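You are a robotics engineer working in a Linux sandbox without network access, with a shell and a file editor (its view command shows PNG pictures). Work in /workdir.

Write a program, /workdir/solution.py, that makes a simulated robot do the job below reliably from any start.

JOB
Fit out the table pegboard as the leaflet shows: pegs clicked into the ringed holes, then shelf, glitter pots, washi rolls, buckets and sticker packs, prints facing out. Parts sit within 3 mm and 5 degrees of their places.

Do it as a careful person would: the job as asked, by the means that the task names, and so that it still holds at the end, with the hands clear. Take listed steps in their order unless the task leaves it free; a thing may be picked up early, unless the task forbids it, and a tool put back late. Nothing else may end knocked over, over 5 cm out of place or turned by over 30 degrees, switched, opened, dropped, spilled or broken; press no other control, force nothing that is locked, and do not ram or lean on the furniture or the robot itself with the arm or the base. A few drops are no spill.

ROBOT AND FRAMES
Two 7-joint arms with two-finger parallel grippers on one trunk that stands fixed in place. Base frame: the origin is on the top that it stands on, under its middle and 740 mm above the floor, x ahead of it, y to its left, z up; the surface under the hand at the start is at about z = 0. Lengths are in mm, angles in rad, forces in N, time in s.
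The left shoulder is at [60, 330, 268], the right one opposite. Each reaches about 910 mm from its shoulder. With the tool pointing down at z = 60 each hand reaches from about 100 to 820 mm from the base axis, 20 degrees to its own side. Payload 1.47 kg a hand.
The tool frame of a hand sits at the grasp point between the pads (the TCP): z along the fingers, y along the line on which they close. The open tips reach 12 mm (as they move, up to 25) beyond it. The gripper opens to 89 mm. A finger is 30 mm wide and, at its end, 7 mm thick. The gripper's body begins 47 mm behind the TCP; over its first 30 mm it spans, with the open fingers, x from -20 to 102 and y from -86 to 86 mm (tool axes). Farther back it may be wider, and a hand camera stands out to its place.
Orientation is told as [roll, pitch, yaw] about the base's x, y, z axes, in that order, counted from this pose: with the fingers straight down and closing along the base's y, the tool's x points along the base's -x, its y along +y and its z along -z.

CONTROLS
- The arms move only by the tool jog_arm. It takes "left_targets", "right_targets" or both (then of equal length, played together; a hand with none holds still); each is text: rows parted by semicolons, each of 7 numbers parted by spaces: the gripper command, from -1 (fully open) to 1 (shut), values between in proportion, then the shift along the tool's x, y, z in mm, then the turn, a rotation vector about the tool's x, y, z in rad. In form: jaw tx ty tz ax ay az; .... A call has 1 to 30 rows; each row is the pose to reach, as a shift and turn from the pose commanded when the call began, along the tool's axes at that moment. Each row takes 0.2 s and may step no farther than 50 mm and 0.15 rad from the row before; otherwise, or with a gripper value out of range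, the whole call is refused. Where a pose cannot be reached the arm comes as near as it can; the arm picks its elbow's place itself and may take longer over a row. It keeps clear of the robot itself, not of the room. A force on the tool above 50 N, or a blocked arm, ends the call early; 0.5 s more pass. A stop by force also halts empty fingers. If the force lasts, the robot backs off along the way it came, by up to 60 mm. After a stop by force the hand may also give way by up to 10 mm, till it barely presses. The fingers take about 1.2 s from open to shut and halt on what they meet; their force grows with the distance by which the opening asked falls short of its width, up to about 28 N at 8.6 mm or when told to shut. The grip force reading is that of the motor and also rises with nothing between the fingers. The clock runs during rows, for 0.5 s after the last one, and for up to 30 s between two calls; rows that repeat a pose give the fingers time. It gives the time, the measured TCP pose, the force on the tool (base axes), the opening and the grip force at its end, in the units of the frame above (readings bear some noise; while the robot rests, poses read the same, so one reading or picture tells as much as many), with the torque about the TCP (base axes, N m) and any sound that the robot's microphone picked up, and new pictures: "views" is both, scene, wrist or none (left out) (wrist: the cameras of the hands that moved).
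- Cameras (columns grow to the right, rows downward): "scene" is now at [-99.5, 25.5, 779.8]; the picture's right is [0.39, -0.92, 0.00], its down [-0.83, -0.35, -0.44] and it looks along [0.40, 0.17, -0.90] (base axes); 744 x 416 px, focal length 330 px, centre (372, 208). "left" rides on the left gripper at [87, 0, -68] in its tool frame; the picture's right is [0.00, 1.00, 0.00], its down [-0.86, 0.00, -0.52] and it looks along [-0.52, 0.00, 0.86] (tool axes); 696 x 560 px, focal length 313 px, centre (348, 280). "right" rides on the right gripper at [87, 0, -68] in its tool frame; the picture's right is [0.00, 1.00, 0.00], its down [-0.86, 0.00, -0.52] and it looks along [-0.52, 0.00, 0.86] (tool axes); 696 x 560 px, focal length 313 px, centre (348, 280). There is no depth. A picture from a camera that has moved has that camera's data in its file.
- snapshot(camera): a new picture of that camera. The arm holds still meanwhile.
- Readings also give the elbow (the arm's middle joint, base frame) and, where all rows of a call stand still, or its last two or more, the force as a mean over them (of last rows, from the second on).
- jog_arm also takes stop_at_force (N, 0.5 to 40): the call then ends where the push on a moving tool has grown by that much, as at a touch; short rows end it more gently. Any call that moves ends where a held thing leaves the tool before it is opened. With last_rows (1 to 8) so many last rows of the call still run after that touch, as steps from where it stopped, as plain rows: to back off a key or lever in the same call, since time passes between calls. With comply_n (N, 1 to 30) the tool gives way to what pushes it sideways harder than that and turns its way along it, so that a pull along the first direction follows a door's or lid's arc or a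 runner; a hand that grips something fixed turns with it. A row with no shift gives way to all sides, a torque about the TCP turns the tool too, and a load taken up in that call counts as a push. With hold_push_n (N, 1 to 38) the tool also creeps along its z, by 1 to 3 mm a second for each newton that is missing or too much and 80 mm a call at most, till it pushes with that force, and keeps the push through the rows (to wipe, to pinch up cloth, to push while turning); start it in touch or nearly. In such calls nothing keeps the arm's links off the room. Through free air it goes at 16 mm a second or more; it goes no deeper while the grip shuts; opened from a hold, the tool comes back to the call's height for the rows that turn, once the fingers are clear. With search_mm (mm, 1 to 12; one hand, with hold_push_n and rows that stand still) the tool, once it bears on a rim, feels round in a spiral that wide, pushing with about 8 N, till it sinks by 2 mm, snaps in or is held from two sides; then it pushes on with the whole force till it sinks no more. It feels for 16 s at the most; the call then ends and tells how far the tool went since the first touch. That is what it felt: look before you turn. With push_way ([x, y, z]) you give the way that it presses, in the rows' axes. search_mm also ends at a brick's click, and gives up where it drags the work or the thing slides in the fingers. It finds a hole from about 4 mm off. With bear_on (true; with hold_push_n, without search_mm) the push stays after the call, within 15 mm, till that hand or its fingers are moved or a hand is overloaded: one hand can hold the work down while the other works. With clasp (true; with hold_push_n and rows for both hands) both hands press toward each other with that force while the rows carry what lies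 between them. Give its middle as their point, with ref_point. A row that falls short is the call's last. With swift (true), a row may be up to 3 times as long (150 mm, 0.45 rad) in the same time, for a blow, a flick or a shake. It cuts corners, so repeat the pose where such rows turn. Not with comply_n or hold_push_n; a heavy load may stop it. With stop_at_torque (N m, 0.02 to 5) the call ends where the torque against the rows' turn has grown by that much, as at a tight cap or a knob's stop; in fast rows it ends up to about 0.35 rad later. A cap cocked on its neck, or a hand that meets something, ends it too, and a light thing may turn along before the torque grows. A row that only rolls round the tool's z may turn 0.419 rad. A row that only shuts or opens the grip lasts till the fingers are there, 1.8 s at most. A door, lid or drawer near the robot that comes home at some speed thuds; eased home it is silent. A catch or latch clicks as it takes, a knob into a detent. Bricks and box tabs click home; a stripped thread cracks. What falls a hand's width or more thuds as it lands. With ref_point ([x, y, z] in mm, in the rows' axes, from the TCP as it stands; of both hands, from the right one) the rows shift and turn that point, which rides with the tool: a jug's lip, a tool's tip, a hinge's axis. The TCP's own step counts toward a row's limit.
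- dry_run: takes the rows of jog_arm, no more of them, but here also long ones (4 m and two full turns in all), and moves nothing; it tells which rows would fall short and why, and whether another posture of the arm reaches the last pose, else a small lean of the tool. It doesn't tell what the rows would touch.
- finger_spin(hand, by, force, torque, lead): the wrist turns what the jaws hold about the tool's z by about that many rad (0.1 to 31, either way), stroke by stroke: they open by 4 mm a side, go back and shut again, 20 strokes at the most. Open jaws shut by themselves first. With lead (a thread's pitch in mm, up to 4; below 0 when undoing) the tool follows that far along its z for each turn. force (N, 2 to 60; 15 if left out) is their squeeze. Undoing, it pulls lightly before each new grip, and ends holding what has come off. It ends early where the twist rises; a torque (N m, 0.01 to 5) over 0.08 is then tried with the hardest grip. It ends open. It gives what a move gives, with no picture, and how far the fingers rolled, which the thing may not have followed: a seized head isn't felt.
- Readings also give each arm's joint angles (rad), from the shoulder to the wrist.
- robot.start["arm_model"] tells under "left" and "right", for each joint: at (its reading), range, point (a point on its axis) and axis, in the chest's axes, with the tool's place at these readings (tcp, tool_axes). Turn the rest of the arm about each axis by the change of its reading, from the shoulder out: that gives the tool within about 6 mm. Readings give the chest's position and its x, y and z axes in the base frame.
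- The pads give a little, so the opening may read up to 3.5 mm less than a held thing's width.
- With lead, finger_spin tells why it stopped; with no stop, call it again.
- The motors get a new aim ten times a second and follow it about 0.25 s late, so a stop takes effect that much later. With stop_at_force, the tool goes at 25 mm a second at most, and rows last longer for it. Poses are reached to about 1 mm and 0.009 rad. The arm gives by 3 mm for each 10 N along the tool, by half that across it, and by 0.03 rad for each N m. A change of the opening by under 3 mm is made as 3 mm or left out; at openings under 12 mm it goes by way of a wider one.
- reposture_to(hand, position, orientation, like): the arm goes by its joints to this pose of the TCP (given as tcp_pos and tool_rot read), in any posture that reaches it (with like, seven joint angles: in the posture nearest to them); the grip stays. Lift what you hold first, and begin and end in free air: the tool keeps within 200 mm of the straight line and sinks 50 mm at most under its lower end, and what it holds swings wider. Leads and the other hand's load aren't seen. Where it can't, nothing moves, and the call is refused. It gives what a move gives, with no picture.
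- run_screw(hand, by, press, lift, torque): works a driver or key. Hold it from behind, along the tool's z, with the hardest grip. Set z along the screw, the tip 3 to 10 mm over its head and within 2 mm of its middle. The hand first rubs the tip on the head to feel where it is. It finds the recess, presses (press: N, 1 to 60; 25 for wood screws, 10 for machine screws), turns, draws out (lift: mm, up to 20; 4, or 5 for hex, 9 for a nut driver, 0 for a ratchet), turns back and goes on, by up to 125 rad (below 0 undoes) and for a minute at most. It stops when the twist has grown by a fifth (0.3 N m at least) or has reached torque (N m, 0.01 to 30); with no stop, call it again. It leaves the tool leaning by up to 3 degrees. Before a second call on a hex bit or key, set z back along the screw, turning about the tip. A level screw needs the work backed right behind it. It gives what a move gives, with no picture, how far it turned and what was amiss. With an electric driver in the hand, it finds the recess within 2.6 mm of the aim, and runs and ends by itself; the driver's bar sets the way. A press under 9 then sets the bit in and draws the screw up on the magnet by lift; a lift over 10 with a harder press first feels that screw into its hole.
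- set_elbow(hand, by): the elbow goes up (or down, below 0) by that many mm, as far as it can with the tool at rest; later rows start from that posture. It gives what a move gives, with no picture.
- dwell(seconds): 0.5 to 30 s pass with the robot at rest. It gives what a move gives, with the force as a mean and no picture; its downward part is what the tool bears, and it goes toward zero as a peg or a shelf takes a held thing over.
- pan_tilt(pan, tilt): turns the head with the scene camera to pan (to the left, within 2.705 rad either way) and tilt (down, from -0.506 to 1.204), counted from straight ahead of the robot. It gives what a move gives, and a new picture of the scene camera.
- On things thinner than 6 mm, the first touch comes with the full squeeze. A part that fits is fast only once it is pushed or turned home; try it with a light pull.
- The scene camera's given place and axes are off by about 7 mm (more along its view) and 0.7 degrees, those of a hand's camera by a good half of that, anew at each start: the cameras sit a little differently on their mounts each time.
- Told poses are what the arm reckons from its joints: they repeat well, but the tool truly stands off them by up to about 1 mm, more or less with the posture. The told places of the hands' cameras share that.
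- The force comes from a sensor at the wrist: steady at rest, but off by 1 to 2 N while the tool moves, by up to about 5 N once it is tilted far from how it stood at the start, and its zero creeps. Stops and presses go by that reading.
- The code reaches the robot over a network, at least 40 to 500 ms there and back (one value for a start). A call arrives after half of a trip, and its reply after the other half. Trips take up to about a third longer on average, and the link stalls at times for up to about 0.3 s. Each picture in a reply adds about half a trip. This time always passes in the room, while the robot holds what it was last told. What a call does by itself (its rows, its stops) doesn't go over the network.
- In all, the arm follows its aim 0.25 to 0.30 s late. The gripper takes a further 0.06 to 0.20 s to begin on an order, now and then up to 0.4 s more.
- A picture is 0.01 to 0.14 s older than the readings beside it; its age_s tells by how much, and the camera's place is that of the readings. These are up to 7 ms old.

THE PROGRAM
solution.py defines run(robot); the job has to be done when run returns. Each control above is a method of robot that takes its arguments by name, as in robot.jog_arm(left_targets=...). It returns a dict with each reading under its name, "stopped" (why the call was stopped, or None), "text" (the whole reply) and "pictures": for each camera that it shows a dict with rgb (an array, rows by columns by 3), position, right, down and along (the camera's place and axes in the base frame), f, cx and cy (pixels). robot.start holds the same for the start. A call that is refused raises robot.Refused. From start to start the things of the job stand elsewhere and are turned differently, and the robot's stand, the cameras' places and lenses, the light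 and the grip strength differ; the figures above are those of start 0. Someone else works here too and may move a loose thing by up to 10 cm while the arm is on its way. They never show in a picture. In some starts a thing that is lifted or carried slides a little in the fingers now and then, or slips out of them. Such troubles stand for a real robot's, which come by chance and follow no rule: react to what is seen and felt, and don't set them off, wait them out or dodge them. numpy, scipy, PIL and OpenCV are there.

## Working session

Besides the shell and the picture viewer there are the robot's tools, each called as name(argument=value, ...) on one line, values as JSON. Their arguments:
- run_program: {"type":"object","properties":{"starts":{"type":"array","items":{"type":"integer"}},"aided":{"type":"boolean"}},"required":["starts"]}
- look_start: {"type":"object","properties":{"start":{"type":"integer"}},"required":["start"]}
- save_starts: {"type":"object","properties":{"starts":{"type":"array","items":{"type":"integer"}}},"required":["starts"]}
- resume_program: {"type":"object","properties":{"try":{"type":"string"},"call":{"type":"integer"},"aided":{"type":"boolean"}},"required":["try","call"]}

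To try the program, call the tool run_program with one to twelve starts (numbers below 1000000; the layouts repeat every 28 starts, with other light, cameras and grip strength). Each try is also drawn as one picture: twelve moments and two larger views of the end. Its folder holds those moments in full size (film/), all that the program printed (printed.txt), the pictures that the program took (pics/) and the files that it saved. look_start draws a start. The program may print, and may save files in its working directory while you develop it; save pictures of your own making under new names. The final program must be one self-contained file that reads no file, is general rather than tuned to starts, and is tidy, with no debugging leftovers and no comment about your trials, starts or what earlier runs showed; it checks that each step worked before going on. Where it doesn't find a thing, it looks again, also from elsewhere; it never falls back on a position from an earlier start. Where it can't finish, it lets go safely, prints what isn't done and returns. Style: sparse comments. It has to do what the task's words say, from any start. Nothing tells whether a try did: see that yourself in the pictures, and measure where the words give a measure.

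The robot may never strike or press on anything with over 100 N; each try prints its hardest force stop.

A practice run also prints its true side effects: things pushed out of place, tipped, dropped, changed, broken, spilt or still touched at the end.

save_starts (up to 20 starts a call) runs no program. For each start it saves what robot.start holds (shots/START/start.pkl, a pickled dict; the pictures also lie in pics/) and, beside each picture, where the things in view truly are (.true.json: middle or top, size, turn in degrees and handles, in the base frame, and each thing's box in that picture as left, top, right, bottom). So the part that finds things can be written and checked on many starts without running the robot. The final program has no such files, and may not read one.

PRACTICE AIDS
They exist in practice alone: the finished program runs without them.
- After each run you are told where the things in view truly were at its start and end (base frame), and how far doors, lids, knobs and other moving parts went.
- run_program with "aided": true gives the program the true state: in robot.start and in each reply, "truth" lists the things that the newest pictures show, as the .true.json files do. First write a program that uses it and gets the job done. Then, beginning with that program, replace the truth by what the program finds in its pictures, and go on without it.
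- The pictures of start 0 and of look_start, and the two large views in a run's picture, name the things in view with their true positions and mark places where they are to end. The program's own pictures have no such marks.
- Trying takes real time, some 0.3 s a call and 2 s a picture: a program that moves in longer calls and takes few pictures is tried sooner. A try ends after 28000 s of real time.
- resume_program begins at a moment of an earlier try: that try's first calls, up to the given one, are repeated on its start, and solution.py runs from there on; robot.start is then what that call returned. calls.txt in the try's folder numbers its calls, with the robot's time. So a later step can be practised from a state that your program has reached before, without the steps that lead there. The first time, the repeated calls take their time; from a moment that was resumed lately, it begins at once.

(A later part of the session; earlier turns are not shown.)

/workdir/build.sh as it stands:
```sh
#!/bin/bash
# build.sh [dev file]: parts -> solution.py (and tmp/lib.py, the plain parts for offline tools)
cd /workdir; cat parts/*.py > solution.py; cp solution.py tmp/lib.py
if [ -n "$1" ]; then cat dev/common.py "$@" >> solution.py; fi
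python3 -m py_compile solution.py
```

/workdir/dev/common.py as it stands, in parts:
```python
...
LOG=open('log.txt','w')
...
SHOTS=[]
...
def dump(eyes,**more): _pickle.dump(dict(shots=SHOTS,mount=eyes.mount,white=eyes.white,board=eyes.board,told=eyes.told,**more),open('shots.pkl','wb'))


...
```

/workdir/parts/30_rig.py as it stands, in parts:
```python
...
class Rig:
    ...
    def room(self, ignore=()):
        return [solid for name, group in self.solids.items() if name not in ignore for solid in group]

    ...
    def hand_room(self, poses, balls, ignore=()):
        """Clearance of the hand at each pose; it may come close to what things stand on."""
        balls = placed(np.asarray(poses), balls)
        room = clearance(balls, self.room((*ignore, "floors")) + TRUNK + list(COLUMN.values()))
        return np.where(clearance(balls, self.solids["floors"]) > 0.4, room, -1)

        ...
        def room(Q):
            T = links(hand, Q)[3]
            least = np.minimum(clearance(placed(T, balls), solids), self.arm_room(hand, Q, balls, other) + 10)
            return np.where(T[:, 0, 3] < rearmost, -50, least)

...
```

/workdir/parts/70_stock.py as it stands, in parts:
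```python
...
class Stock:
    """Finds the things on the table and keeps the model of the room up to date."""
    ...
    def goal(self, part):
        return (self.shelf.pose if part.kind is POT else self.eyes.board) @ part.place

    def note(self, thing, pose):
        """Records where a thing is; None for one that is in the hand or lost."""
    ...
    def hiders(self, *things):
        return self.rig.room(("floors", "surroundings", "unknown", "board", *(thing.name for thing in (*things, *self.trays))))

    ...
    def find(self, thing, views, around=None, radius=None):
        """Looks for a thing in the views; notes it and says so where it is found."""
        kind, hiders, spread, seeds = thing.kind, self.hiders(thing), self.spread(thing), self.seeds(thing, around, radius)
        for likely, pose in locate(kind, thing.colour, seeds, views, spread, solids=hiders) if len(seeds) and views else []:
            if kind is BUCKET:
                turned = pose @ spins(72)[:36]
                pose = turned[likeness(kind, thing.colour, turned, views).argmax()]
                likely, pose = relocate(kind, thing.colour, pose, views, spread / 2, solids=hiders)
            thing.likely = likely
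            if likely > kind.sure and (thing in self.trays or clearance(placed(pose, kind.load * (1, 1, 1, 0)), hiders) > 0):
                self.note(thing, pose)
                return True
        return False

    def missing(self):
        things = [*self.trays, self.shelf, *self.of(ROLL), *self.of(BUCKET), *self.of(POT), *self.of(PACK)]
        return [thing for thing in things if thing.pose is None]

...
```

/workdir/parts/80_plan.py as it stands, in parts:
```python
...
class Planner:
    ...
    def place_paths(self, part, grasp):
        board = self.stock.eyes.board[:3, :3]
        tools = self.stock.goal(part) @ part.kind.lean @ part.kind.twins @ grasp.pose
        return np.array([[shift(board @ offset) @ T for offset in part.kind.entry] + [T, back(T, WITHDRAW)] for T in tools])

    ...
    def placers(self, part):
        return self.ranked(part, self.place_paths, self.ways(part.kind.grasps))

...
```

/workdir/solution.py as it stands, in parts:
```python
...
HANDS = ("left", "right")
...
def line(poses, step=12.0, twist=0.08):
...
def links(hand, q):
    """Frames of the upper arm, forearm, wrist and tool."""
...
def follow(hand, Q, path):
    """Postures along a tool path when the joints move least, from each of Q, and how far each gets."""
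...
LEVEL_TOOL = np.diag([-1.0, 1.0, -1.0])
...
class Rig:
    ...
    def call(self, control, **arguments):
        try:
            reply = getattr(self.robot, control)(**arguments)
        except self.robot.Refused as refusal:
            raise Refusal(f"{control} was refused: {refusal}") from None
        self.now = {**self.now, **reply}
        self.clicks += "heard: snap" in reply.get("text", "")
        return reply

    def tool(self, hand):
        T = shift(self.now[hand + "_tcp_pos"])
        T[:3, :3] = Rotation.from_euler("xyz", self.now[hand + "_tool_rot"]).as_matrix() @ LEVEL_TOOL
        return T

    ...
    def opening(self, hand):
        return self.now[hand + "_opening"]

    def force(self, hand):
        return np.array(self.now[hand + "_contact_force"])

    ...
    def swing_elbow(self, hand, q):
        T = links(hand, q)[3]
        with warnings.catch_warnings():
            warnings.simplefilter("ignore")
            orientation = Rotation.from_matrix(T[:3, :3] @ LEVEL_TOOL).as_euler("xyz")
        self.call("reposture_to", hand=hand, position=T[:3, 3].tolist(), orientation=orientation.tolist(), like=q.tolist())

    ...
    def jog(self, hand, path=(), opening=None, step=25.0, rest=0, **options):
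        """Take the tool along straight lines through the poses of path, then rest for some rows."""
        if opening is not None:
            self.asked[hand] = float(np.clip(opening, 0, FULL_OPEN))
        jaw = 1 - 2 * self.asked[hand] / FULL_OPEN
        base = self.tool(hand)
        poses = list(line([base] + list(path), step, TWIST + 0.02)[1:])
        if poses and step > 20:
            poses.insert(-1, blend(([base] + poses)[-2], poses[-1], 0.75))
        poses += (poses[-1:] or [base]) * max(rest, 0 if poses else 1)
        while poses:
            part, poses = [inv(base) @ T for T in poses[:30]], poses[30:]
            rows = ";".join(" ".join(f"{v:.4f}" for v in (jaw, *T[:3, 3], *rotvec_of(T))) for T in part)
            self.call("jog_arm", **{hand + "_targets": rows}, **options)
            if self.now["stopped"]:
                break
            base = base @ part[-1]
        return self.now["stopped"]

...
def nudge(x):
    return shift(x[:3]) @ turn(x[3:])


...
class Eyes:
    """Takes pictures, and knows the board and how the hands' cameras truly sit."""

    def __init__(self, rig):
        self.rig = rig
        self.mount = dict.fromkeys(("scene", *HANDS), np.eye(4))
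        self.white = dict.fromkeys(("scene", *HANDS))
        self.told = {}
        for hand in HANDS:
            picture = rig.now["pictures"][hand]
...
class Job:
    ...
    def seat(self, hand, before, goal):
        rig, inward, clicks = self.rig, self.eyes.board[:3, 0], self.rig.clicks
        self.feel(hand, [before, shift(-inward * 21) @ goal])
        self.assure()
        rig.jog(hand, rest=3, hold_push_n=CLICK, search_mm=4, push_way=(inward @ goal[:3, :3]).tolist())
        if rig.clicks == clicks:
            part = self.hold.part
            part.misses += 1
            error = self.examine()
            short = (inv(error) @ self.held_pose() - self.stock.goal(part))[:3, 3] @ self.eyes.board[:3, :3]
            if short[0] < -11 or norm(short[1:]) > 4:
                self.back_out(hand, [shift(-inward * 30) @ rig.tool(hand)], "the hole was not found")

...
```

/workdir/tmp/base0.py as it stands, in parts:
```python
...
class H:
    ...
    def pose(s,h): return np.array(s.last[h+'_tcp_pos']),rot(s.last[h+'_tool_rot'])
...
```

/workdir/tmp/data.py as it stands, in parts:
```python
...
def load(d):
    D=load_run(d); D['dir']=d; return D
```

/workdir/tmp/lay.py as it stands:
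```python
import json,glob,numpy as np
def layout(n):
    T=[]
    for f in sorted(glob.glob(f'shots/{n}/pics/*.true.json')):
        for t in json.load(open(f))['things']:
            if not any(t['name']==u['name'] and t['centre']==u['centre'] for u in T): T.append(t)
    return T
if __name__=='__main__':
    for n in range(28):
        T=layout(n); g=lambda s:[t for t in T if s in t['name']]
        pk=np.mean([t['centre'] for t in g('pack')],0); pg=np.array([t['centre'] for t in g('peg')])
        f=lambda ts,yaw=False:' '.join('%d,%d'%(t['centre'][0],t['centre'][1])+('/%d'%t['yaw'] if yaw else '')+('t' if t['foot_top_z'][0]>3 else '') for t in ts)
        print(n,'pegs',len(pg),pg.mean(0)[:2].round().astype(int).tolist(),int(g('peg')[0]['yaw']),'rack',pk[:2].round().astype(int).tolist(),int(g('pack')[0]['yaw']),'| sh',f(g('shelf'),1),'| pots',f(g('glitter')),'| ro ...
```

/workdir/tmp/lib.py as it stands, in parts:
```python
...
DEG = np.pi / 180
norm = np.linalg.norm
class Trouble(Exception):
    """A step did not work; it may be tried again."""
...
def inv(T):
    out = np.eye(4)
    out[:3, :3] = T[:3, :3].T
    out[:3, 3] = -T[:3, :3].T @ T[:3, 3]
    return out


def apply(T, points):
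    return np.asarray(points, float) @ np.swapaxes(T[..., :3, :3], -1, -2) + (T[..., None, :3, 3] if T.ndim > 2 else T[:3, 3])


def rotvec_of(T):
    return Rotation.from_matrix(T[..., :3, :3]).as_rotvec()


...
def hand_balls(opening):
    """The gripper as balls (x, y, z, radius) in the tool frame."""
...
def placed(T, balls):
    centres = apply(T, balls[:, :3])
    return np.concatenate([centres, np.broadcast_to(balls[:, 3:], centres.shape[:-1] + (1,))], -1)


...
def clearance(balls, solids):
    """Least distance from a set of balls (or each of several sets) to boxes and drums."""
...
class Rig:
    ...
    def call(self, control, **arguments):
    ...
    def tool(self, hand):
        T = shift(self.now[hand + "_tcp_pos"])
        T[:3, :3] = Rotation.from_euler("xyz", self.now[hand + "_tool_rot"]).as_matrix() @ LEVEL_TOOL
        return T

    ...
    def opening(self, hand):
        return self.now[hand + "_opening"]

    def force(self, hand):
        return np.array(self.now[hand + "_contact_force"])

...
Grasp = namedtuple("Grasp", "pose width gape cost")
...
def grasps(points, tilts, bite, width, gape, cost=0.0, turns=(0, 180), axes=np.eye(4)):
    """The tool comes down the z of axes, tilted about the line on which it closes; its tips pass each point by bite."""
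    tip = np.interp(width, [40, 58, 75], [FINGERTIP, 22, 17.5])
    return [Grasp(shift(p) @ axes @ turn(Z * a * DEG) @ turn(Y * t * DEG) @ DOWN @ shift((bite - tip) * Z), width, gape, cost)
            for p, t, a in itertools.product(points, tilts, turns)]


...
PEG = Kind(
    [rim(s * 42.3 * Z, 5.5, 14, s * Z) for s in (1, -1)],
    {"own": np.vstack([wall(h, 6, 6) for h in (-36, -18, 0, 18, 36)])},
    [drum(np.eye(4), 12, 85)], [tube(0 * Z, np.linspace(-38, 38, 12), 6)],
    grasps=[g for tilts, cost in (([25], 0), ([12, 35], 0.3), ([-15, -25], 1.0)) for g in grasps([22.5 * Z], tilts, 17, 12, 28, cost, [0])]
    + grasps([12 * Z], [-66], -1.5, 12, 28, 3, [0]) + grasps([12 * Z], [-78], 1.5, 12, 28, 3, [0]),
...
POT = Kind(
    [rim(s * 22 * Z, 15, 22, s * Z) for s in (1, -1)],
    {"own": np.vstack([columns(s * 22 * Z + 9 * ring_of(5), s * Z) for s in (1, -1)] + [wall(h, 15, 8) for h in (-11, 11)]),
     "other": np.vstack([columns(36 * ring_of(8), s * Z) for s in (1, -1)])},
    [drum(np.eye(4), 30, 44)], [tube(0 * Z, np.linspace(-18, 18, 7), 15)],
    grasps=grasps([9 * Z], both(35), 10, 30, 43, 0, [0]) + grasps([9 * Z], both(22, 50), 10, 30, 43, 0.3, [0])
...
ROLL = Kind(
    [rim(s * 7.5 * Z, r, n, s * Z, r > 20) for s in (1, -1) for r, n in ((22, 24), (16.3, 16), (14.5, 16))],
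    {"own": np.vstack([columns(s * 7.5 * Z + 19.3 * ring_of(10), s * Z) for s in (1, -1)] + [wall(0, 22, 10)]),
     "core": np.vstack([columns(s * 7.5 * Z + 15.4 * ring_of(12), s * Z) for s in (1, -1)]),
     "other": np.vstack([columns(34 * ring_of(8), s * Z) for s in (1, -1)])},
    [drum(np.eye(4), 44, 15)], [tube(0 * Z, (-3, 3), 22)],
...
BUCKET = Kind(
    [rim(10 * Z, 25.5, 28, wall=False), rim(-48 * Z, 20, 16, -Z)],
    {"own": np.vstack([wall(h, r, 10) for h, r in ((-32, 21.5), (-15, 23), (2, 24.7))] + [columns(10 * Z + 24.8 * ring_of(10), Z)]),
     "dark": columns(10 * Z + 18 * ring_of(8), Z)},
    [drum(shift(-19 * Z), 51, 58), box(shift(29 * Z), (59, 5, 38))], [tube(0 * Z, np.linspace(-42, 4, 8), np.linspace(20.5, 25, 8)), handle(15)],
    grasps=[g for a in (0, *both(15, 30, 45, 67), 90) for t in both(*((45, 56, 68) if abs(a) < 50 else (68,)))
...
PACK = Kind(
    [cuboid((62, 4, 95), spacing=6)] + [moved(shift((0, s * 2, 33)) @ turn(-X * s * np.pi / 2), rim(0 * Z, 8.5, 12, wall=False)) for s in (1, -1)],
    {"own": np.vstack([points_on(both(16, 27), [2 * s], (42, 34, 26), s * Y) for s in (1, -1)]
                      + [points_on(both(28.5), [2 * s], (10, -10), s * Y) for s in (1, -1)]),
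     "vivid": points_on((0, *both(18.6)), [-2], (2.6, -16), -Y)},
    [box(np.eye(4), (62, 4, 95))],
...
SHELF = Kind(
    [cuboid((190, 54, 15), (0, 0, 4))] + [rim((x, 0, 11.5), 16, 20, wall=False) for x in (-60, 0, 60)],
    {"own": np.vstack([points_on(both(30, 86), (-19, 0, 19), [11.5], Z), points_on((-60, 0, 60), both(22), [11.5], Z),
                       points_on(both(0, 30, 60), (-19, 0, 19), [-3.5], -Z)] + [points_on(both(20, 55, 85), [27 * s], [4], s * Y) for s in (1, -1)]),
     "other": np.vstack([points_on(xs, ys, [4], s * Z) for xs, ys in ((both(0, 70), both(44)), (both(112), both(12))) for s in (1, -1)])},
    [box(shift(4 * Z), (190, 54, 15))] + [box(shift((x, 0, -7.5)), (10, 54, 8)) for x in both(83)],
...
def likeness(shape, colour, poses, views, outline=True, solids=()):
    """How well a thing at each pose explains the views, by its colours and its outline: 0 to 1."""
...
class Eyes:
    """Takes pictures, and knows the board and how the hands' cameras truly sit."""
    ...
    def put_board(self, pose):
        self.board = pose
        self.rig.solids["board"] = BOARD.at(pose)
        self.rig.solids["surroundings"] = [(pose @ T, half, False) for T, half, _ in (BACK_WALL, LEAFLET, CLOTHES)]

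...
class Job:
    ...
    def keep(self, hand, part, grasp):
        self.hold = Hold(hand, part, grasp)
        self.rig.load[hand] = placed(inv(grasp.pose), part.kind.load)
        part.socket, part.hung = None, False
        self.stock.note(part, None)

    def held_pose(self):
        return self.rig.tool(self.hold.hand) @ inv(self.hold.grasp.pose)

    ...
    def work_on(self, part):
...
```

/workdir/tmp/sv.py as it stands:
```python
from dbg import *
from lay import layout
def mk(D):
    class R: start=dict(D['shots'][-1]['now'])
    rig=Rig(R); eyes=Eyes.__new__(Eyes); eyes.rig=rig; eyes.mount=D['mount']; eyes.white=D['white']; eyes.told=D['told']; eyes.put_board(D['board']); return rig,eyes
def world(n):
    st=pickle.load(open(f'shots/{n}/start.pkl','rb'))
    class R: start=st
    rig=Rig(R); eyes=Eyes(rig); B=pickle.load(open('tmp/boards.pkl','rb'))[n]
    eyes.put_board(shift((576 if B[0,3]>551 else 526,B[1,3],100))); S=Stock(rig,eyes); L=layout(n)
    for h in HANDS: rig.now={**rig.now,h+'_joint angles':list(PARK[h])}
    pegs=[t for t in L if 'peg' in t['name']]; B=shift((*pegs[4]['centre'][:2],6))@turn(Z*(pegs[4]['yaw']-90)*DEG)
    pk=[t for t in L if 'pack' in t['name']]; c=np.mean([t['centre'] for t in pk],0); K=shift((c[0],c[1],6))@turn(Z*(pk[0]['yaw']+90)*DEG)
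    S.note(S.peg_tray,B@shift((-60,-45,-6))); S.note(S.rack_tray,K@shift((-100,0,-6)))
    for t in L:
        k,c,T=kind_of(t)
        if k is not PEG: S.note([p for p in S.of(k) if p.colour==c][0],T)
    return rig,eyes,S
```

```bash
cd /workdir && cat > dev/j.py <<'E'
VERBOSE=False
import traceback as _tb, os as _os
def true_of(rig,part,near):
    key={PEG:'peg',POT:str(part.colour)+' glitter',ROLL:str(part.colour)+' dotted',BUCKET:str(part.colour)+' mini',PACK:part.name.split()[0]+' sticker',SHELF:'shelf'}.get(part.kind,'zzz')
    ts=[t for t in getattr(rig,'truths',[]) if key in t['name']]
    return min(ts,key=lambda t:norm(np.array(t['centre'])-near[:3,3])) if ts else None
def vs(rig,part,pose):
    if pose is None: return 'nopose'
    t=true_of(rig,part,pose)
    return 'no truth' if not t else '-' if part.kind is PEG and norm(pose[:3,3]-t['centre'])>25 else f"est-true {(pose[:3,3]-t['centre']).round(1)} yaw {t['yaw']:.0f} tilt {t['tilt']}"
def say(*a):
    LOG.write('>>> '+' '.join(map(str,a))+'\n'); LOG.flush()
ATTRS=('pose','last_seen','socket','fallen','hung','done','misses','mends')
def state(job):
    s=job.stock
    return dict(calls=job.rig.calls,mount=dict(job.eyes.mount),white=dict(job.eyes.white),sightings=list(job.eyes.sightings),board=job.eyes.board,told=job.eyes.told,asked=dict(job.rig.asked),
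        failed=list(job.planner.failed),things=[{a:getattr(t,a) for a in ATTRS} for t in [*s.trays,*s.parts]],
        hold=job.hold and (job.hold.hand,job.hold.part.name,tuple(job.hold.grasp)))
STATES={}
def restore(job,st):
    s=job.stock; e=job.eyes; e.mount=st['mount']; e.white=st['white']; e.told=st['told']; e.sightings=st['sightings']; e.put_board(st['board']); job.rig.asked=st['asked']; job.planner.failed=st['failed']
    for t,d in zip([*s.trays,*s.parts],st['things']): t.__dict__.update(d)
    for t,d in zip([*s.trays,*s.parts],st['things']): s.note(t,d['pose'])
    if st['hold']: job.keep(st['hold'][0],[p for p in s.parts if p.name==st['hold'][1]][0],Grasp(*st['hold'][2]))
def wrap_method(cls,name,after=None,before=None):
    f=getattr(cls,name)
    def g(self,*a,**k):
        b=before(self,*a,**k) if before else None
        r=f(self,*a,**k)
        if after: after(self,b,r,*a,**k)
        return r
    setattr(cls,name,g)
def six(T): return np.r_[T[:3,3],rotvec_of(T)/DEG].round(1)
def mark(views,**k):
    for v in views: SHOTS[v.n].setdefault('marks',[]).append({**k,'views':[u.n for u in views],'poses':[u.pose for u in views]})
def vn(views): return 'v'+','.join(f'{v.n}{v.camera[0]}' for v in views)
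LAST=[0]
_relocate=relocate
def relocate(*a,**k):
    r=_relocate(*a,**k); LAST[0]=r[0]; return r
_locate=locate
def locate(*a,**k):
    r=_locate(*a,**k); LAST[0]=r[0][0] if r else 0; return r
def lk(j,p,pose,v): return likeness(p.kind,p.colour,pose[None],v,True,j.stock.hiders(p))[0]
wrap_method(Stock,'confirm',before=lambda s,p,v:p.pose,after=lambda s,b,r,p,v:(say(f'  confirm {vn(v)} {r} L{LAST[0]:.2f} moved',(p.pose[:3,3]-b[:3,3]).round(1),vs(s.rig,p,p.pose)),mark(v,what='confirm',name=p.name,pose=p.pose,prior=b)))
wrap_method(Stock,'find',before=lambda s,t,*a:t.pose,after=lambda s,b,r,t,v,*a:(say(f'  find {t.name} {vn(v)} {r} L{LAST[0]:.2f}',None if t.pose is None else six(t.pose),'was',None if b is None else b[:3,3].round(),vs(s.rig,t,t.pose)),r and mark(v,what='find',name=t.name,pose=t.pose)))
wrap_method(Stock,'seek',before=lambda s,t:say(f'  SEEK {t.name} #{s.rig.calls} fallen {t.fallen} near',t.last_seen))
wrap_method(Job,'measure',before=lambda j,v,e:(j.hold.grasp.pose,inv(e)@j.held_pose()),after=lambda j,b,r,v,e:(say(f'  measure {vn(v)} L{lk(j,j.hold.part,inv(e)@j.held_pose(),v):.2f} slide',six(inv(j.hold.grasp.pose)@b[0])[[0,2,4]] if 0 else np.r_[(inv(j.hold.grasp.pose)-inv(b[0]))[:3,3],rotvec_of(inv(j.hold.grasp.pose)@b[0])/DEG].round(1),'arm',(apply(e,b[1][:3,3])-b[1][:3,3]).round(1),'w',j.rig.opening(j.hold.hand),vs(j.rig,j.hold.part,inv(e)@j.held_pose())),mark(v,what='measure',name=j.hold.part.name,pose=inv(e)@j.held_pose(),prior=b[1],tool=inv(e)@j.rig.tool(j.hold.hand))))
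wrap_method(Job,'slid',after=lambda j,b,r,v,e:(say(f'  slid {vn([v])} {r} L{LAST[0]:.2f} arm',(apply(e,j.held_pose()[:3,3])-j.held_pose()[:3,3]).round(1),vs(j.rig,j.hold.part,inv(e)@j.held_pose())),mark([v],what='slid',name=j.hold.part.name,pose=inv(e)@j.held_pose())))
wrap_method(Job,'peck',before=lambda j,h,*g:j.rig.calls,after=lambda j,b,r,h,*g:say('  peck',(j.rig.calls-b-2)//2,(j.rig.tool(h)[:3,3]-g[-1][:3,3]).round(1),j.rig.force(h)))
wrap_method(Job,'check',before=lambda j,p,v:p.pose,after=lambda j,b,r,p,v:(say(f'  check {p.name} {vn(v)} {r} L{LAST[0]:.2f} done {p.done} off',np.r_[(p.pose-j.stock.goal(p))[:3,3],rotvec_of(p.pose@inv(j.stock.goal(p)))/DEG].round(1),vs(j.rig,p,p.pose)),mark(v,what='check',name=p.name,pose=p.pose,prior=b)))
wrap_method(Job,'feel',after=lambda j,b,r,h,path,*a:r and say(f'  feel stopped #{j.rig.calls}',str(j.rig.now['stopped'])[:70],(j.rig.tool(h)[:3,3]-path[-1][:3,3]).round(1),j.rig.force(h)))
wrap_method(Job,'seat',before=lambda j,*a:j.rig.clicks,after=lambda j,b,r,h,_,g:say('  seat',j.rig.clicks-b,(j.rig.tool(h)[:3,3]-g[:3,3]).round(1),j.rig.force(h)))
wrap_method(Job,'press',after=lambda j,b,r,p,pl:say('  press',p.done,p.hung))
def _adv(j,p):
    STATES[j.rig.calls]=state(j); return _time.process_time()
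wrap_method(Job,'advance',before=_adv)
gi=lambda p,g:next((i for i,x in enumerate(p.kind.grasps) if x is g),-1)
for _n in ('pick','mend','press'): wrap_method(Job,_n,before=lambda j,p,pl,_n=_n:say(f"{_n} {p.name} t{j.rig.now['time']:.0f} #{j.rig.calls} {pl.hand} cost {pl.cost:.1f} g{gi(p,pl.grasp)}"))
for _n in ('place','hand_over','set_down'): wrap_method(Job,_n,before=lambda j,m,_n=_n:say(f" {_n} t{j.rig.now['time']:.0f} #{j.rig.calls} cost {m.cost:.1f}"))
_init=Trouble.__init__
def _tr(self,*a):
    _init(self,*a); say('  !trouble',str(a[0])[:150],_tb.extract_stack()[-2].name)
Trouble.__init__=_tr
wrap_method(Job,'recover',before=lambda j:j.hold,after=lambda j,b,r:b and not j.hold and say(f'  DROP {b.part.name} #{j.rig.calls} at',b.part.last_seen.round(),'hung',b.part.hung))
wrap_method(Stock,'survey',after=lambda s,b,r:say('survey',s.rig.now['time'],s.eyes.board[:3,3],[t.name for t in s.missing()]))
wrap_method(Job,'inspect',before=lambda j:say(f"inspect t{j.rig.now['time']:.0f} #{j.rig.calls}"))
JOBS=[]
wrap_method(Job,'__init__',after=lambda j,b,r,robot:JOBS.append(j))
if 'RESUME' in globals():
    def _i(self,rig): self.rig=rig
    Eyes.__init__=_i
    def _s(self):
        job=JOBS[0]; job.rig.calls=RESUME['calls']; job.rig.call('dwell',seconds=0.5); restore(job,RESUME)
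        if job.hold: job.work_on(job.hold.part)
    Stock.survey=_s
_run=run
def run(robot):
    try: _run(robot)
    except Exception: print(_tb.format_exc()[-1200:]); say(_tb.format_exc())
    finally:
        j=JOBS[0]; say('END',j.rig.now['time'],'cpu',round(_time.process_time()),'board',j.eyes.board[:3,3].round(1),[p.name for p in j.stock.parts if not p.done]); dump(j.eyes,states=STATES)
E
cat > tmp/mkres.py <<'E'
import sys,pickle,base64
D=pickle.load(open(f'runs/{sys.argv[1]}/shots.pkl','rb')); k=max(c for c in D['states'] if c<=int(sys.argv[2])); st=D['states'][k]
open('dev/state.py','w').write(f"import base64 as _b\nRESUME=_pickle.loads(_b.b64decode({base64.b64encode(pickle.dumps(st))!r}))\n")
print('resume at call',st['calls'])
E
sed -i 's/^            thing.likely = likely$//; /^        self.peg_tray.likely = likely$/d; /^        part.likely = likely$/d' parts/70_stock.py && python3 - <<'E'
s=open('/workdir/parts/70_stock.py').read().replace("solids=hiders)\n\n            if likely","solids=hiders)\n            if likely"); open('/workdir/parts/70_stock.py','w').write(s)
E
grep -n likely parts/70_stock.py | head -20; ./build.sh dev/j.py; python3 -m pyflakes tmp/lib.py 2>/dev/null
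```

```text
120:        for likely, pose in locate(kind, thing.colour, seeds, views, spread, solids=hiders) if len(seeds) and views else []:
124:                likely, pose = relocate(kind, thing.colour, pose, views, spread / 2, solids=hiders)
125:            if likely > kind.sure and (thing in self.trays or clearance(placed(pose, kind.load * (1, 1, 1, 0)), hiders) > 0):
203:        likely, pose = relocate(whole, None, self.peg_tray.pose @ BLOCK, views, (2.5, 2.5, 0.4, 0.004, 0.004, 0.02),
205:        if likely > BLOCK_SURE:
207:        return likely > BLOCK_SURE
213:        likely, pose = relocate(part.kind, part.colour, part.pose, views, self.spread(part) * 0.6, solids=self.hiders(part))
214:        if likely > part.kind.sure - 0.1:
216:        return likely > part.kind.sure - 0.1
```

```bash
cd /workdir && mkdir -p tmp/mock && cat > tmp/mock.py <<'E'
import sys,os,pickle,time; sys.path.insert(0,'tmp'); sys.path.insert(0,'.')
n=int(sys.argv[1]); kinds=sys.argv[2].split(',')
import sv
rig0,eyes0,S0=sv.world(n); st=pickle.load(open(f'shots/{n}/start.pkl','rb'))
os.chdir('tmp/mock'); exec(open('../../solution.py').read())
class Robot:
    class Refused(Exception): pass
    def __init__(s):
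        s.q={h:np.array(st[h+'_joint angles']) for h in HANDS}; s.w=dict.fromkeys(HANDS,89.); s.t=0; s.start={**st,**s.read()}
        s.cam={h:eyes0.told[h] for h in HANDS}; s.start['pictures']={**st['pictures'],**{h:s.pic(h) for h in HANDS}}
    def read(s,text=''):
        r=dict(time=s.t,stopped=None,text=text)
        for h in HANDS:
            T=links(h,s.q[h])[3]; r.update({h+'_tcp_pos':T[:3,3].round(1).tolist(),h+'_tool_rot':Rotation.from_matrix(T[:3,:3]@LEVEL_TOOL).as_euler('xyz').tolist(),h+'_joint angles':s.q[h].round(3).tolist(),h+'_opening':s.w[h],h+'_contact_force':[0,0,0]})
        return r
    def pic(s,h):
        T=links(h,s.q[h])[3]@s.cam[h]; return {**st['pictures'][h],'position':T[:3,3],'right':T[:3,0],'along':T[:3,2]}
    def jog_arm(s,**a):
        for h in HANDS:
            if h+'_targets' in a:
                rows=np.array([r.split() for r in a[h+'_targets'].split(';')],float); T=links(h,s.q[h])[3]
                assert len(rows)<=30; d=np.diff(np.vstack([0*rows[:1],rows]),axis=0); assert norm(d[:,1:4],axis=1).max()<50
                s.q[h]=follow(h,s.q[h][None],line([T]+[T@nudge(r[1:]) for r in rows],15,.05))[0][0,-1]; s.w[h]=(1-rows[-1,0])*44.5; s.t+=.2*len(rows)+.7
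        return s.read('heard: snap' if 'hold_push_n' in a and np.random.rand()<.6 else '')
    def reposture_to(s,hand,position,orientation,like): s.q[hand]=np.array(like); s.t+=3; return s.read()
    def dwell(s,seconds): s.t+=seconds; return s.read()
    def snapshot(s,camera): return dict(pictures={camera:s.pic(camera)},text='')
def survey(S):
    S.eyes.put_board(eyes0.board)
    for t,u in zip([*S.trays,*S.parts],[*S0.trays,*S0.parts]): S.note(t,u.pose)
    for p in S.parts:
        if p.pose is None or not any(k in p.name for k in kinds): p.socket=None; p.hung=p.done=True; S.note(p,S.goal(p))
Stock.survey=survey
def keepstate(cls,name,result):
    f=getattr(cls,name)
    def g(self,*a):
        j=JOBS[0]; s=state(j); f(self,*a); restore(j,s); return result(self,*a)
    setattr(cls,name,g)
keepstate(Stock,'confirm',lambda *a:True); keepstate(Stock,'review',lambda *a:None); keepstate(Job,'measure',lambda *a:None)
def chk(j,p,v): p.done=p.mends>0; return True
keepstate(Job,'check',chk)
Job.grips=lambda *a:True; Eyes.sight=lambda *a,**k:None
_seat=Job.seat
_feel=Job.feel
def feel(j,h,path,*a): return _feel(j,h,path,*a) or (j.hold is None and j.rig.asked[h]==0)
Job.feel=feel
dump=lambda *a,**k:None
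run(Robot())
E
export OMP_NUM_THREADS=1; time timeout 550 python3 tmp/mock.py 0 'peg 1,peg 2,peg 9,shelf,gold,black,teal bucket,star' ; grep '>>>' tmp/mock/log.txt | cut -c1-110 | grep -v -E 'confirm|measure|check|slid'
```

```text
Traceback (most recent call last):
  File "<string>", line 2137, in run
  File "<string>", line 2003, in run
  File "<string>", line 1983, in fit_out
  File "<string>", line 1973, in work_on
  File "<string>", line 2086, in g
  File "<string>", line 2114, in _adv
  File "<string>", line 2074, in state
AttributeError: 'Rig' object has no attribute 'calls'. Did you mean: 'call'?

>>> Traceback (most recent call last):
>>> END 0 cpu 0 board [576. 130. 100.] ['peg 1', 'peg 2', 'peg 9', 'shelf', 'gold pot', 'black roll', 'teal bu
real	0m0.593s
user	0m0.526s
sys	0m0.051s
```

```bash
cd /workdir && echo 'Rig.calls=0' >> dev/common.py && ./build.sh dev/j.py; export OMP_NUM_THREADS=1; time timeout 550 python3 tmp/mock.py 0 'peg 1,peg 2,peg 9,shelf,gold,black,teal bucket,star' ; grep '>>>' tmp/mock/log.txt | cut -c1-110 | grep -v -E 'confirm|measure|check|slid'
```

```text
>>> pick peg 1 t0 #0 right cost 3.1 g2
>>>   find gold pot v0r False L0.44 [403. 341.  28.   0.   0.  -8.] was [403. 341.  28.] no truth
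>>>  place t18 #10 cost 1.3
>>>   seat 1 [-20.9  -0.    0. ] [0 0 0]
>>>   SEEK peg 2 #20 fallen False near [371.44 452.26  48.5 ]
>>>   find peg tray v2l,3l False L0.26 None was None nopose
>>>   find peg tray v2l,3l,4l False L0.35 None was None nopose
>>>   find gold pot v2l,3l,4l False L0.31 [403. 341.  28.   0.   0.  -8.] was [403. 341.  28.] no truth
>>>   find peg tray v2l,3l,4l False L0.37 None was None nopose
>>>   find peg tray v2l,3l,4l,5r False L0.42 None was None nopose
>>>   find peg tray v2l,3l,4l,5r,6l False L0.42 None was None nopose
>>>   find peg tray v2l,3l,4l,5r,6l,7r False L0.40 None was None nopose
>>>   find peg tray v2l,3l,4l,5r,6l,7r,8l False L0.40 None was None nopose
>>>   find peg tray v2l,3l,4l,5r,6l,7r,8l,9l False L0.40 None was None nopose
>>>   find peg tray v2l,3l,4l,5r,6l,7r,8l,9l,10l False L0.40 None was None nopose
>>>   !trouble it is not to be found seek
>>>   SEEK peg 2 #61 fallen False near [371.44 452.26  48.5 ]
>>>   find peg tray v11l,12l False L0.27 None was None nopose
>>>   find peg tray v11l,12l,13l False L0.39 None was None nopose
>>>   find gold pot v11l,12l,13l False L0.26 [403. 341.  28.   0.   0.  -8.] was [403. 341.  28.] no truth
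>>>   find peg tray v11l,12l,13l False L0.40 None was None nopose
>>>   find peg tray v11l,12l,13l,14r False L0.40 None was None nopose
>>>   find peg tray v11l,12l,13l,14r,15l False L0.41 None was None nopose
>>>   find peg tray v11l,12l,13l,14r,15l,16r False L0.42 None was None nopose
>>>   find peg tray v11l,12l,13l,14r,15l,16r,17r False L0.42 None was None nopose
>>>   find peg tray v11l,12l,13l,14r,15l,16r,17r,18l False L0.34 None was None nopose
>>>   find peg tray v11l,12l,13l,14r,15l,16r,17r,18l,19l False L0.35 None was None nopose
>>>   !trouble it is not to be found seek
>>>   SEEK peg 2 #98 fallen False near [371.44 452.26  48.5 ]
>>>   find peg tray v20l,21l False L0.30 None was None nopose
>>>   find peg tray v20l,21l,22l False L0.34 None was None nopose
>>>   find gold pot v20l,21l,22l False L0.27 [403. 341.  28.   0.   0.  -8.] was [403. 341.  28.] no truth
>>>   find peg tray v20l,21l,22l False L0.38 None was None nopose
>>>   find peg tray v20l,21l,22l,23r False L0.38 None was None nopose
>>>   find peg tray v20l,21l,22l,23r,24l False L0.36 None was None nopose
>>>   find peg tray v20l,21l,22l,23r,24l,25l False L0.36 None was None nopose
>>>   find peg tray v20l,21l,22l,23r,24l,25l,26r False L0.36 None was None nopose
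>>>   find peg tray v20l,21l,22l,23r,24l,25l,26r,27r False L0.36 None was None nopose
>>>   find peg tray v20l,21l,22l,23r,24l,25l,26r,27r,28l False L0.37 None was None nopose
>>>   !trouble it is not to be found seek
>>>   SEEK peg 2 #137 fallen False near [371.44 452.26  48.5 ]
>>>   find peg tray v29l,30l False L0.32 None was None nopose
>>>   find peg tray v29l,30l,31l False L0.34 None was None nopose
>>>   find shelf v29l,30l,31l False L0.31 [266. 529.  15.  -0.  -0. -96.] was [266. 529.  15.] no truth
>>>   find gold pot v29l,30l,31l False L0.26 [403. 341.  28.   0.   0.  -8.] was [403. 341.  28.] no truth
>>>   find peg tray v29l,30l,31l False L0.35 None was None nopose
>>>   find peg tray v29l,30l,31l,32r False L0.35 None was None nopose
>>>   find peg tray v29l,30l,31l,32r,33l False L0.36 None was None nopose
>>>   find peg tray v29l,30l,31l,32r,33l,34r False L0.36 None was None nopose
>>>   find peg tray v29l,30l,31l,32r,33l,34r,35r False L0.36 None was None nopose
>>>   find peg tray v29l,30l,31l,32r,33l,34r,35r,36l False L0.36 None was None nopose
>>>   find peg tray v29l,30l,31l,32r,33l,34r,35r,36l,37l False L0.28 None was None nopose
>>>   !trouble it is not to be found seek
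>>>   SEEK peg 2 #176 fallen False near [371.44 452.26  48.5 ]
>>>   find peg tray v38l,39l False L0.29 None was None nopose
>>>   find peg tray v38l,39l,40l False L0.32 None was None nopose
>>>   find gold pot v38l,39l,40l False L0.39 [403. 341.  28.   0.   0.  -8.] was [403. 341.  28.] no truth
>>>   find peg tray v38l,39l,40l False L0.35 None was None nopose
>>>   find peg tray v38l,39l,40l,41l False L0.48 None was None nopose
>>>   find peg tray v38l,39l,40l,41l,42l False L0.48 None was None nopose
>>>   find peg tray v38l,39l,40l,41l,42l,43r False L0.50 None was None nopose
>>>   find peg tray v38l,39l,40l,41l,42l,43r,44r False L0.36 None was None nopose
>>>   find peg tray v38l,39l,40l,41l,42l,43r,44r,45r False L0.34 None was None nopose
>>>   find peg tray v38l,39l,40l,41l,42l,43r,44r,45r,46l False L0.30 None was None nopose
>>>   !trouble it is not to be found seek
>>>   SEEK peg 9 #209 fallen False near [466.82 484.3   48.5 ]
>>>   find peg tray v47l,48l False L0.29 None was None nopose
>>>   find peg tray v47l,48l,49l False L0.38 None was None nopose
>>>   find shelf v47l,48l,49l False L0.33 [266. 529.  15.  -0.  -0. -96.] was [266. 529.  15.] no truth
>>>   find gold pot v47l,48l,49l False L0.41 [403. 341.  28.   0.   0.  -8.] was [403. 341.  28.] no truth
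>>>   find peg tray v47l,48l,49l False L0.37 None was None nopose
>>>   find peg tray v47l,48l,49l,50l False L0.47 None was None nopose
>>>   find peg tray v47l,48l,49l,50l,51l False L0.54 None was None nopose
>>>   find peg tray v47l,48l,49l,50l,51l,52r False L0.50 None was None nopose
>>>   find peg tray v47l,48l,49l,50l,51l,52r,53r False L0.45 None was None nopose
>>>   find peg tray v47l,48l,49l,50l,51l,52r,53r,54r False L0.35 None was None nopose
>>>   find peg tray v47l,48l,49l,50l,51l,52r,53r,54r,55l False L0.31 None was None nopose
>>>   !trouble it is not to be found seek
>>>   SEEK peg 9 #242 fallen False near [466.82 484.3   48.5 ]
>>>   find peg tray v56l,57l False L0.29 None was None nopose
real	9m10.009s
user	9m8.966s
sys	0m0.929s
```

```bash
cd /workdir && cat >> tmp/mock.py <<'E'
E
sed -i 's/^run(Robot())/def _sk(S,t): raise KeyboardInterrupt\nStock.seek=_sk\nStock.find=lambda *a:False\nrun(Robot())/' tmp/mock.py; export OMP_NUM_THREADS=1; cat > tmp/t1.py <<'E'
import sys; sys.argv=['',"0","peg 1,peg 2,peg 9"]
try: exec(open('tmp/mock.py').read())
except KeyboardInterrupt:
    j=JOBS[0]; P=j.planner; p=j.stock.parts[1]; rig=j.rig
    print(p.pose, P.placers(p)[:2])
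    for g in p.kind.grasps[:2]:
        paths=P.place_paths(p,g); b=hand_balls(g.gape); room=rig.hand_room(paths,b,[p.name]).min(1); k=room.argmax()
        print(room.max(),{nm:round(float(clearance(placed(paths[k],b),gr).min()),1) for nm,gr in rig.solids.items() if gr and nm!=p.name})
E
timeout 100 python3 tmp/t1.py
```

```text
[[  0.99   0.14   0.   371.44]
 [ -0.14   0.99   0.   452.26]
 [  0.     0.     1.    48.5 ]
 [  0.     0.     0.     1.  ]] []
-1.0 {'floors': -26.6, 'board': 5.9, 'surroundings': 200.0, 'peg tray': -14.2, 'peg 1': 24.4, 'peg 3': 36.3, 'peg 4': 200.0, 'peg 5': 200.0, 'peg 6': 200.0, 'peg 7': 200.0, 'peg 8': 200.0, 'peg 9': 200.0, 'rack tray': 200.0, 'shelf': 200.0, 'gold pot': 200.0, 'pink pot': 200.0, 'blue pot': 200.0, 'black roll': 22.9, 'pink roll': -9.9, 'teal roll': 21.0, 'teal bucket': 200.0, 'red bucket': 200.0, 'star pack': 200.0, 'dot pack': 200.0}
-1.0 {'floors': -13.6, 'board': 25.4, 'surroundings': 200.0, 'peg tray': -3.8, 'peg 1': 32.7, 'peg 3': 37.5, 'peg 4': 200.0, 'peg 5': 200.0, 'peg 6': 200.0, 'peg 7': 200.0, 'peg 8': 200.0, 'peg 9': 200.0, 'rack tray': 200.0, 'shelf': 200.0, 'gold pot': 200.0, 'pink pot': 200.0, 'blue pot': 200.0, 'black roll': 24.0, 'pink roll': -10.6, 'teal roll': 22.1, 'teal bucket': 200.0, 'red bucket': 200.0, 'star pack': 200.0, 'dot pack': 200.0}
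```

```bash
cd /workdir && sed -i 's/S.note(p,S.goal(p))$/S.note(p,S.goal(p) if p.kind is PEG else None)/' tmp/mock.py && sed -i "s/^run(Robot())/Job.inspect=(lambda f:lambda j:([setattr(p,'done',False) or setattr(p,'needs',[j.stock.peg_tray]) for p in j.stock.parts if p.pose is None],f(j)))(Job.inspect)\nrun(Robot())/" tmp/mock.py; export OMP_NUM_THREADS=1; time timeout 400 python3 tmp/mock.py 0 'peg 1,peg 2,peg 9,shelf,gold,black,teal bucket,star' | tail -8; grep '>>>' tmp/mock/log.txt | cut -c1-110 | grep -v -E 'confirm|measure|check|slid|find' | tail -50
```

```text
Not done: pink pot (what it rests on is not in place).
Not done: blue pot (what it rests on is not in place).
Not done: pink roll (what it rests on is not in place).
Not done: teal roll (what it rests on is not in place).
Not done: red bucket (what it rests on is not in place).
Not done: dot pack (what it rests on is not in place).
>>> pick peg 1 t0 #0 right cost 3.1 g2
>>>  place t18 #10 cost 1.3
>>>   !trouble the hole was not found back_out
>>>  place t40 #25 cost 0.8
>>>   seat 1 [-21.    0.1   0. ] [0 0 0]
>>> pick peg 2 t59 #37 left cost 2.6 g2
>>>  place t92 #50 cost 1.5
>>>   !trouble the hole was not found back_out
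>>>  place t145 #74 cost 0.4
>>>   !trouble the hole was not found back_out
>>>  place t198 #96 cost 0.4
>>>   !trouble the hole was not found back_out
>>>  place t251 #118 cost 0.4
>>>   !trouble the hole was not found back_out
>>>  place t303 #140 cost 0.4
>>>   !trouble the hole was not found back_out
>>>  set_down t355 #162 cost 0.9
>>> pick peg 9 t403 #180 left cost 2.0 g0
>>>  place t445 #196 cost 1.4
>>>   seat 1 [-20.9  -0.   -0.1] [0 0 0]
>>> pick peg 2 t488 #216 left cost 3.0 g2
>>>  place t512 #230 cost 2.0
>>>   !trouble the hole was not found back_out
>>>  place t566 #254 cost 0.3
>>>   !trouble the hole was not found back_out
>>>  place t618 #276 cost 0.3
>>>   seat 1 [-21.  -0.   0.] [0 0 0]
>>> pick shelf t659 #292 left cost 1.6 g6
>>>  hand_over t687 #308 cost 5.0
>>>  place t709 #321 cost 2.0
>>> mend shelf t749 #342 right cost 1.1 g36
>>> pick gold pot t782 #371 left cost 2.6 g0
>>>  place t814 #387 cost 1.8
>>>   peck 1 [-0.1 -0.  -0.5] [0 0 0]
>>> mend gold pot t847 #407 left cost 1.2 g0
>>>   peck 1 [ 0.1 -0.  -0.5] [0 0 0]
>>> pick black roll t901 #443 right cost 9.9 g1
>>>  place t937 #459 cost 3.9
>>> mend black roll t971 #478 right cost 2.4 g3
>>> pick teal bucket t1014 #510 right cost 2.7 g12
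>>>  place t1039 #524 cost 1.0
>>>   !trouble no clear way for the arm route
>>> mend teal bucket t1086 #550 right cost 1.1 g4
>>> pick star pack t1126 #581 right cost 3.1 g0
>>>  place t1161 #597 cost 1.9
>>> mend star pack t1193 #618 right cost 1.4 g0
>>> inspect t1232 #649
>>> END 1285.1999999999991 cpu 84 board [576. 130. 100.] ['pink pot', 'blue pot', 'pink roll', 'teal roll', 'r
real	1m24.406s
user	1m22.905s
sys	0m1.605s
```

```bash
cd /workdir
./build.sh dev/j.py
```

```text
(no output)
```

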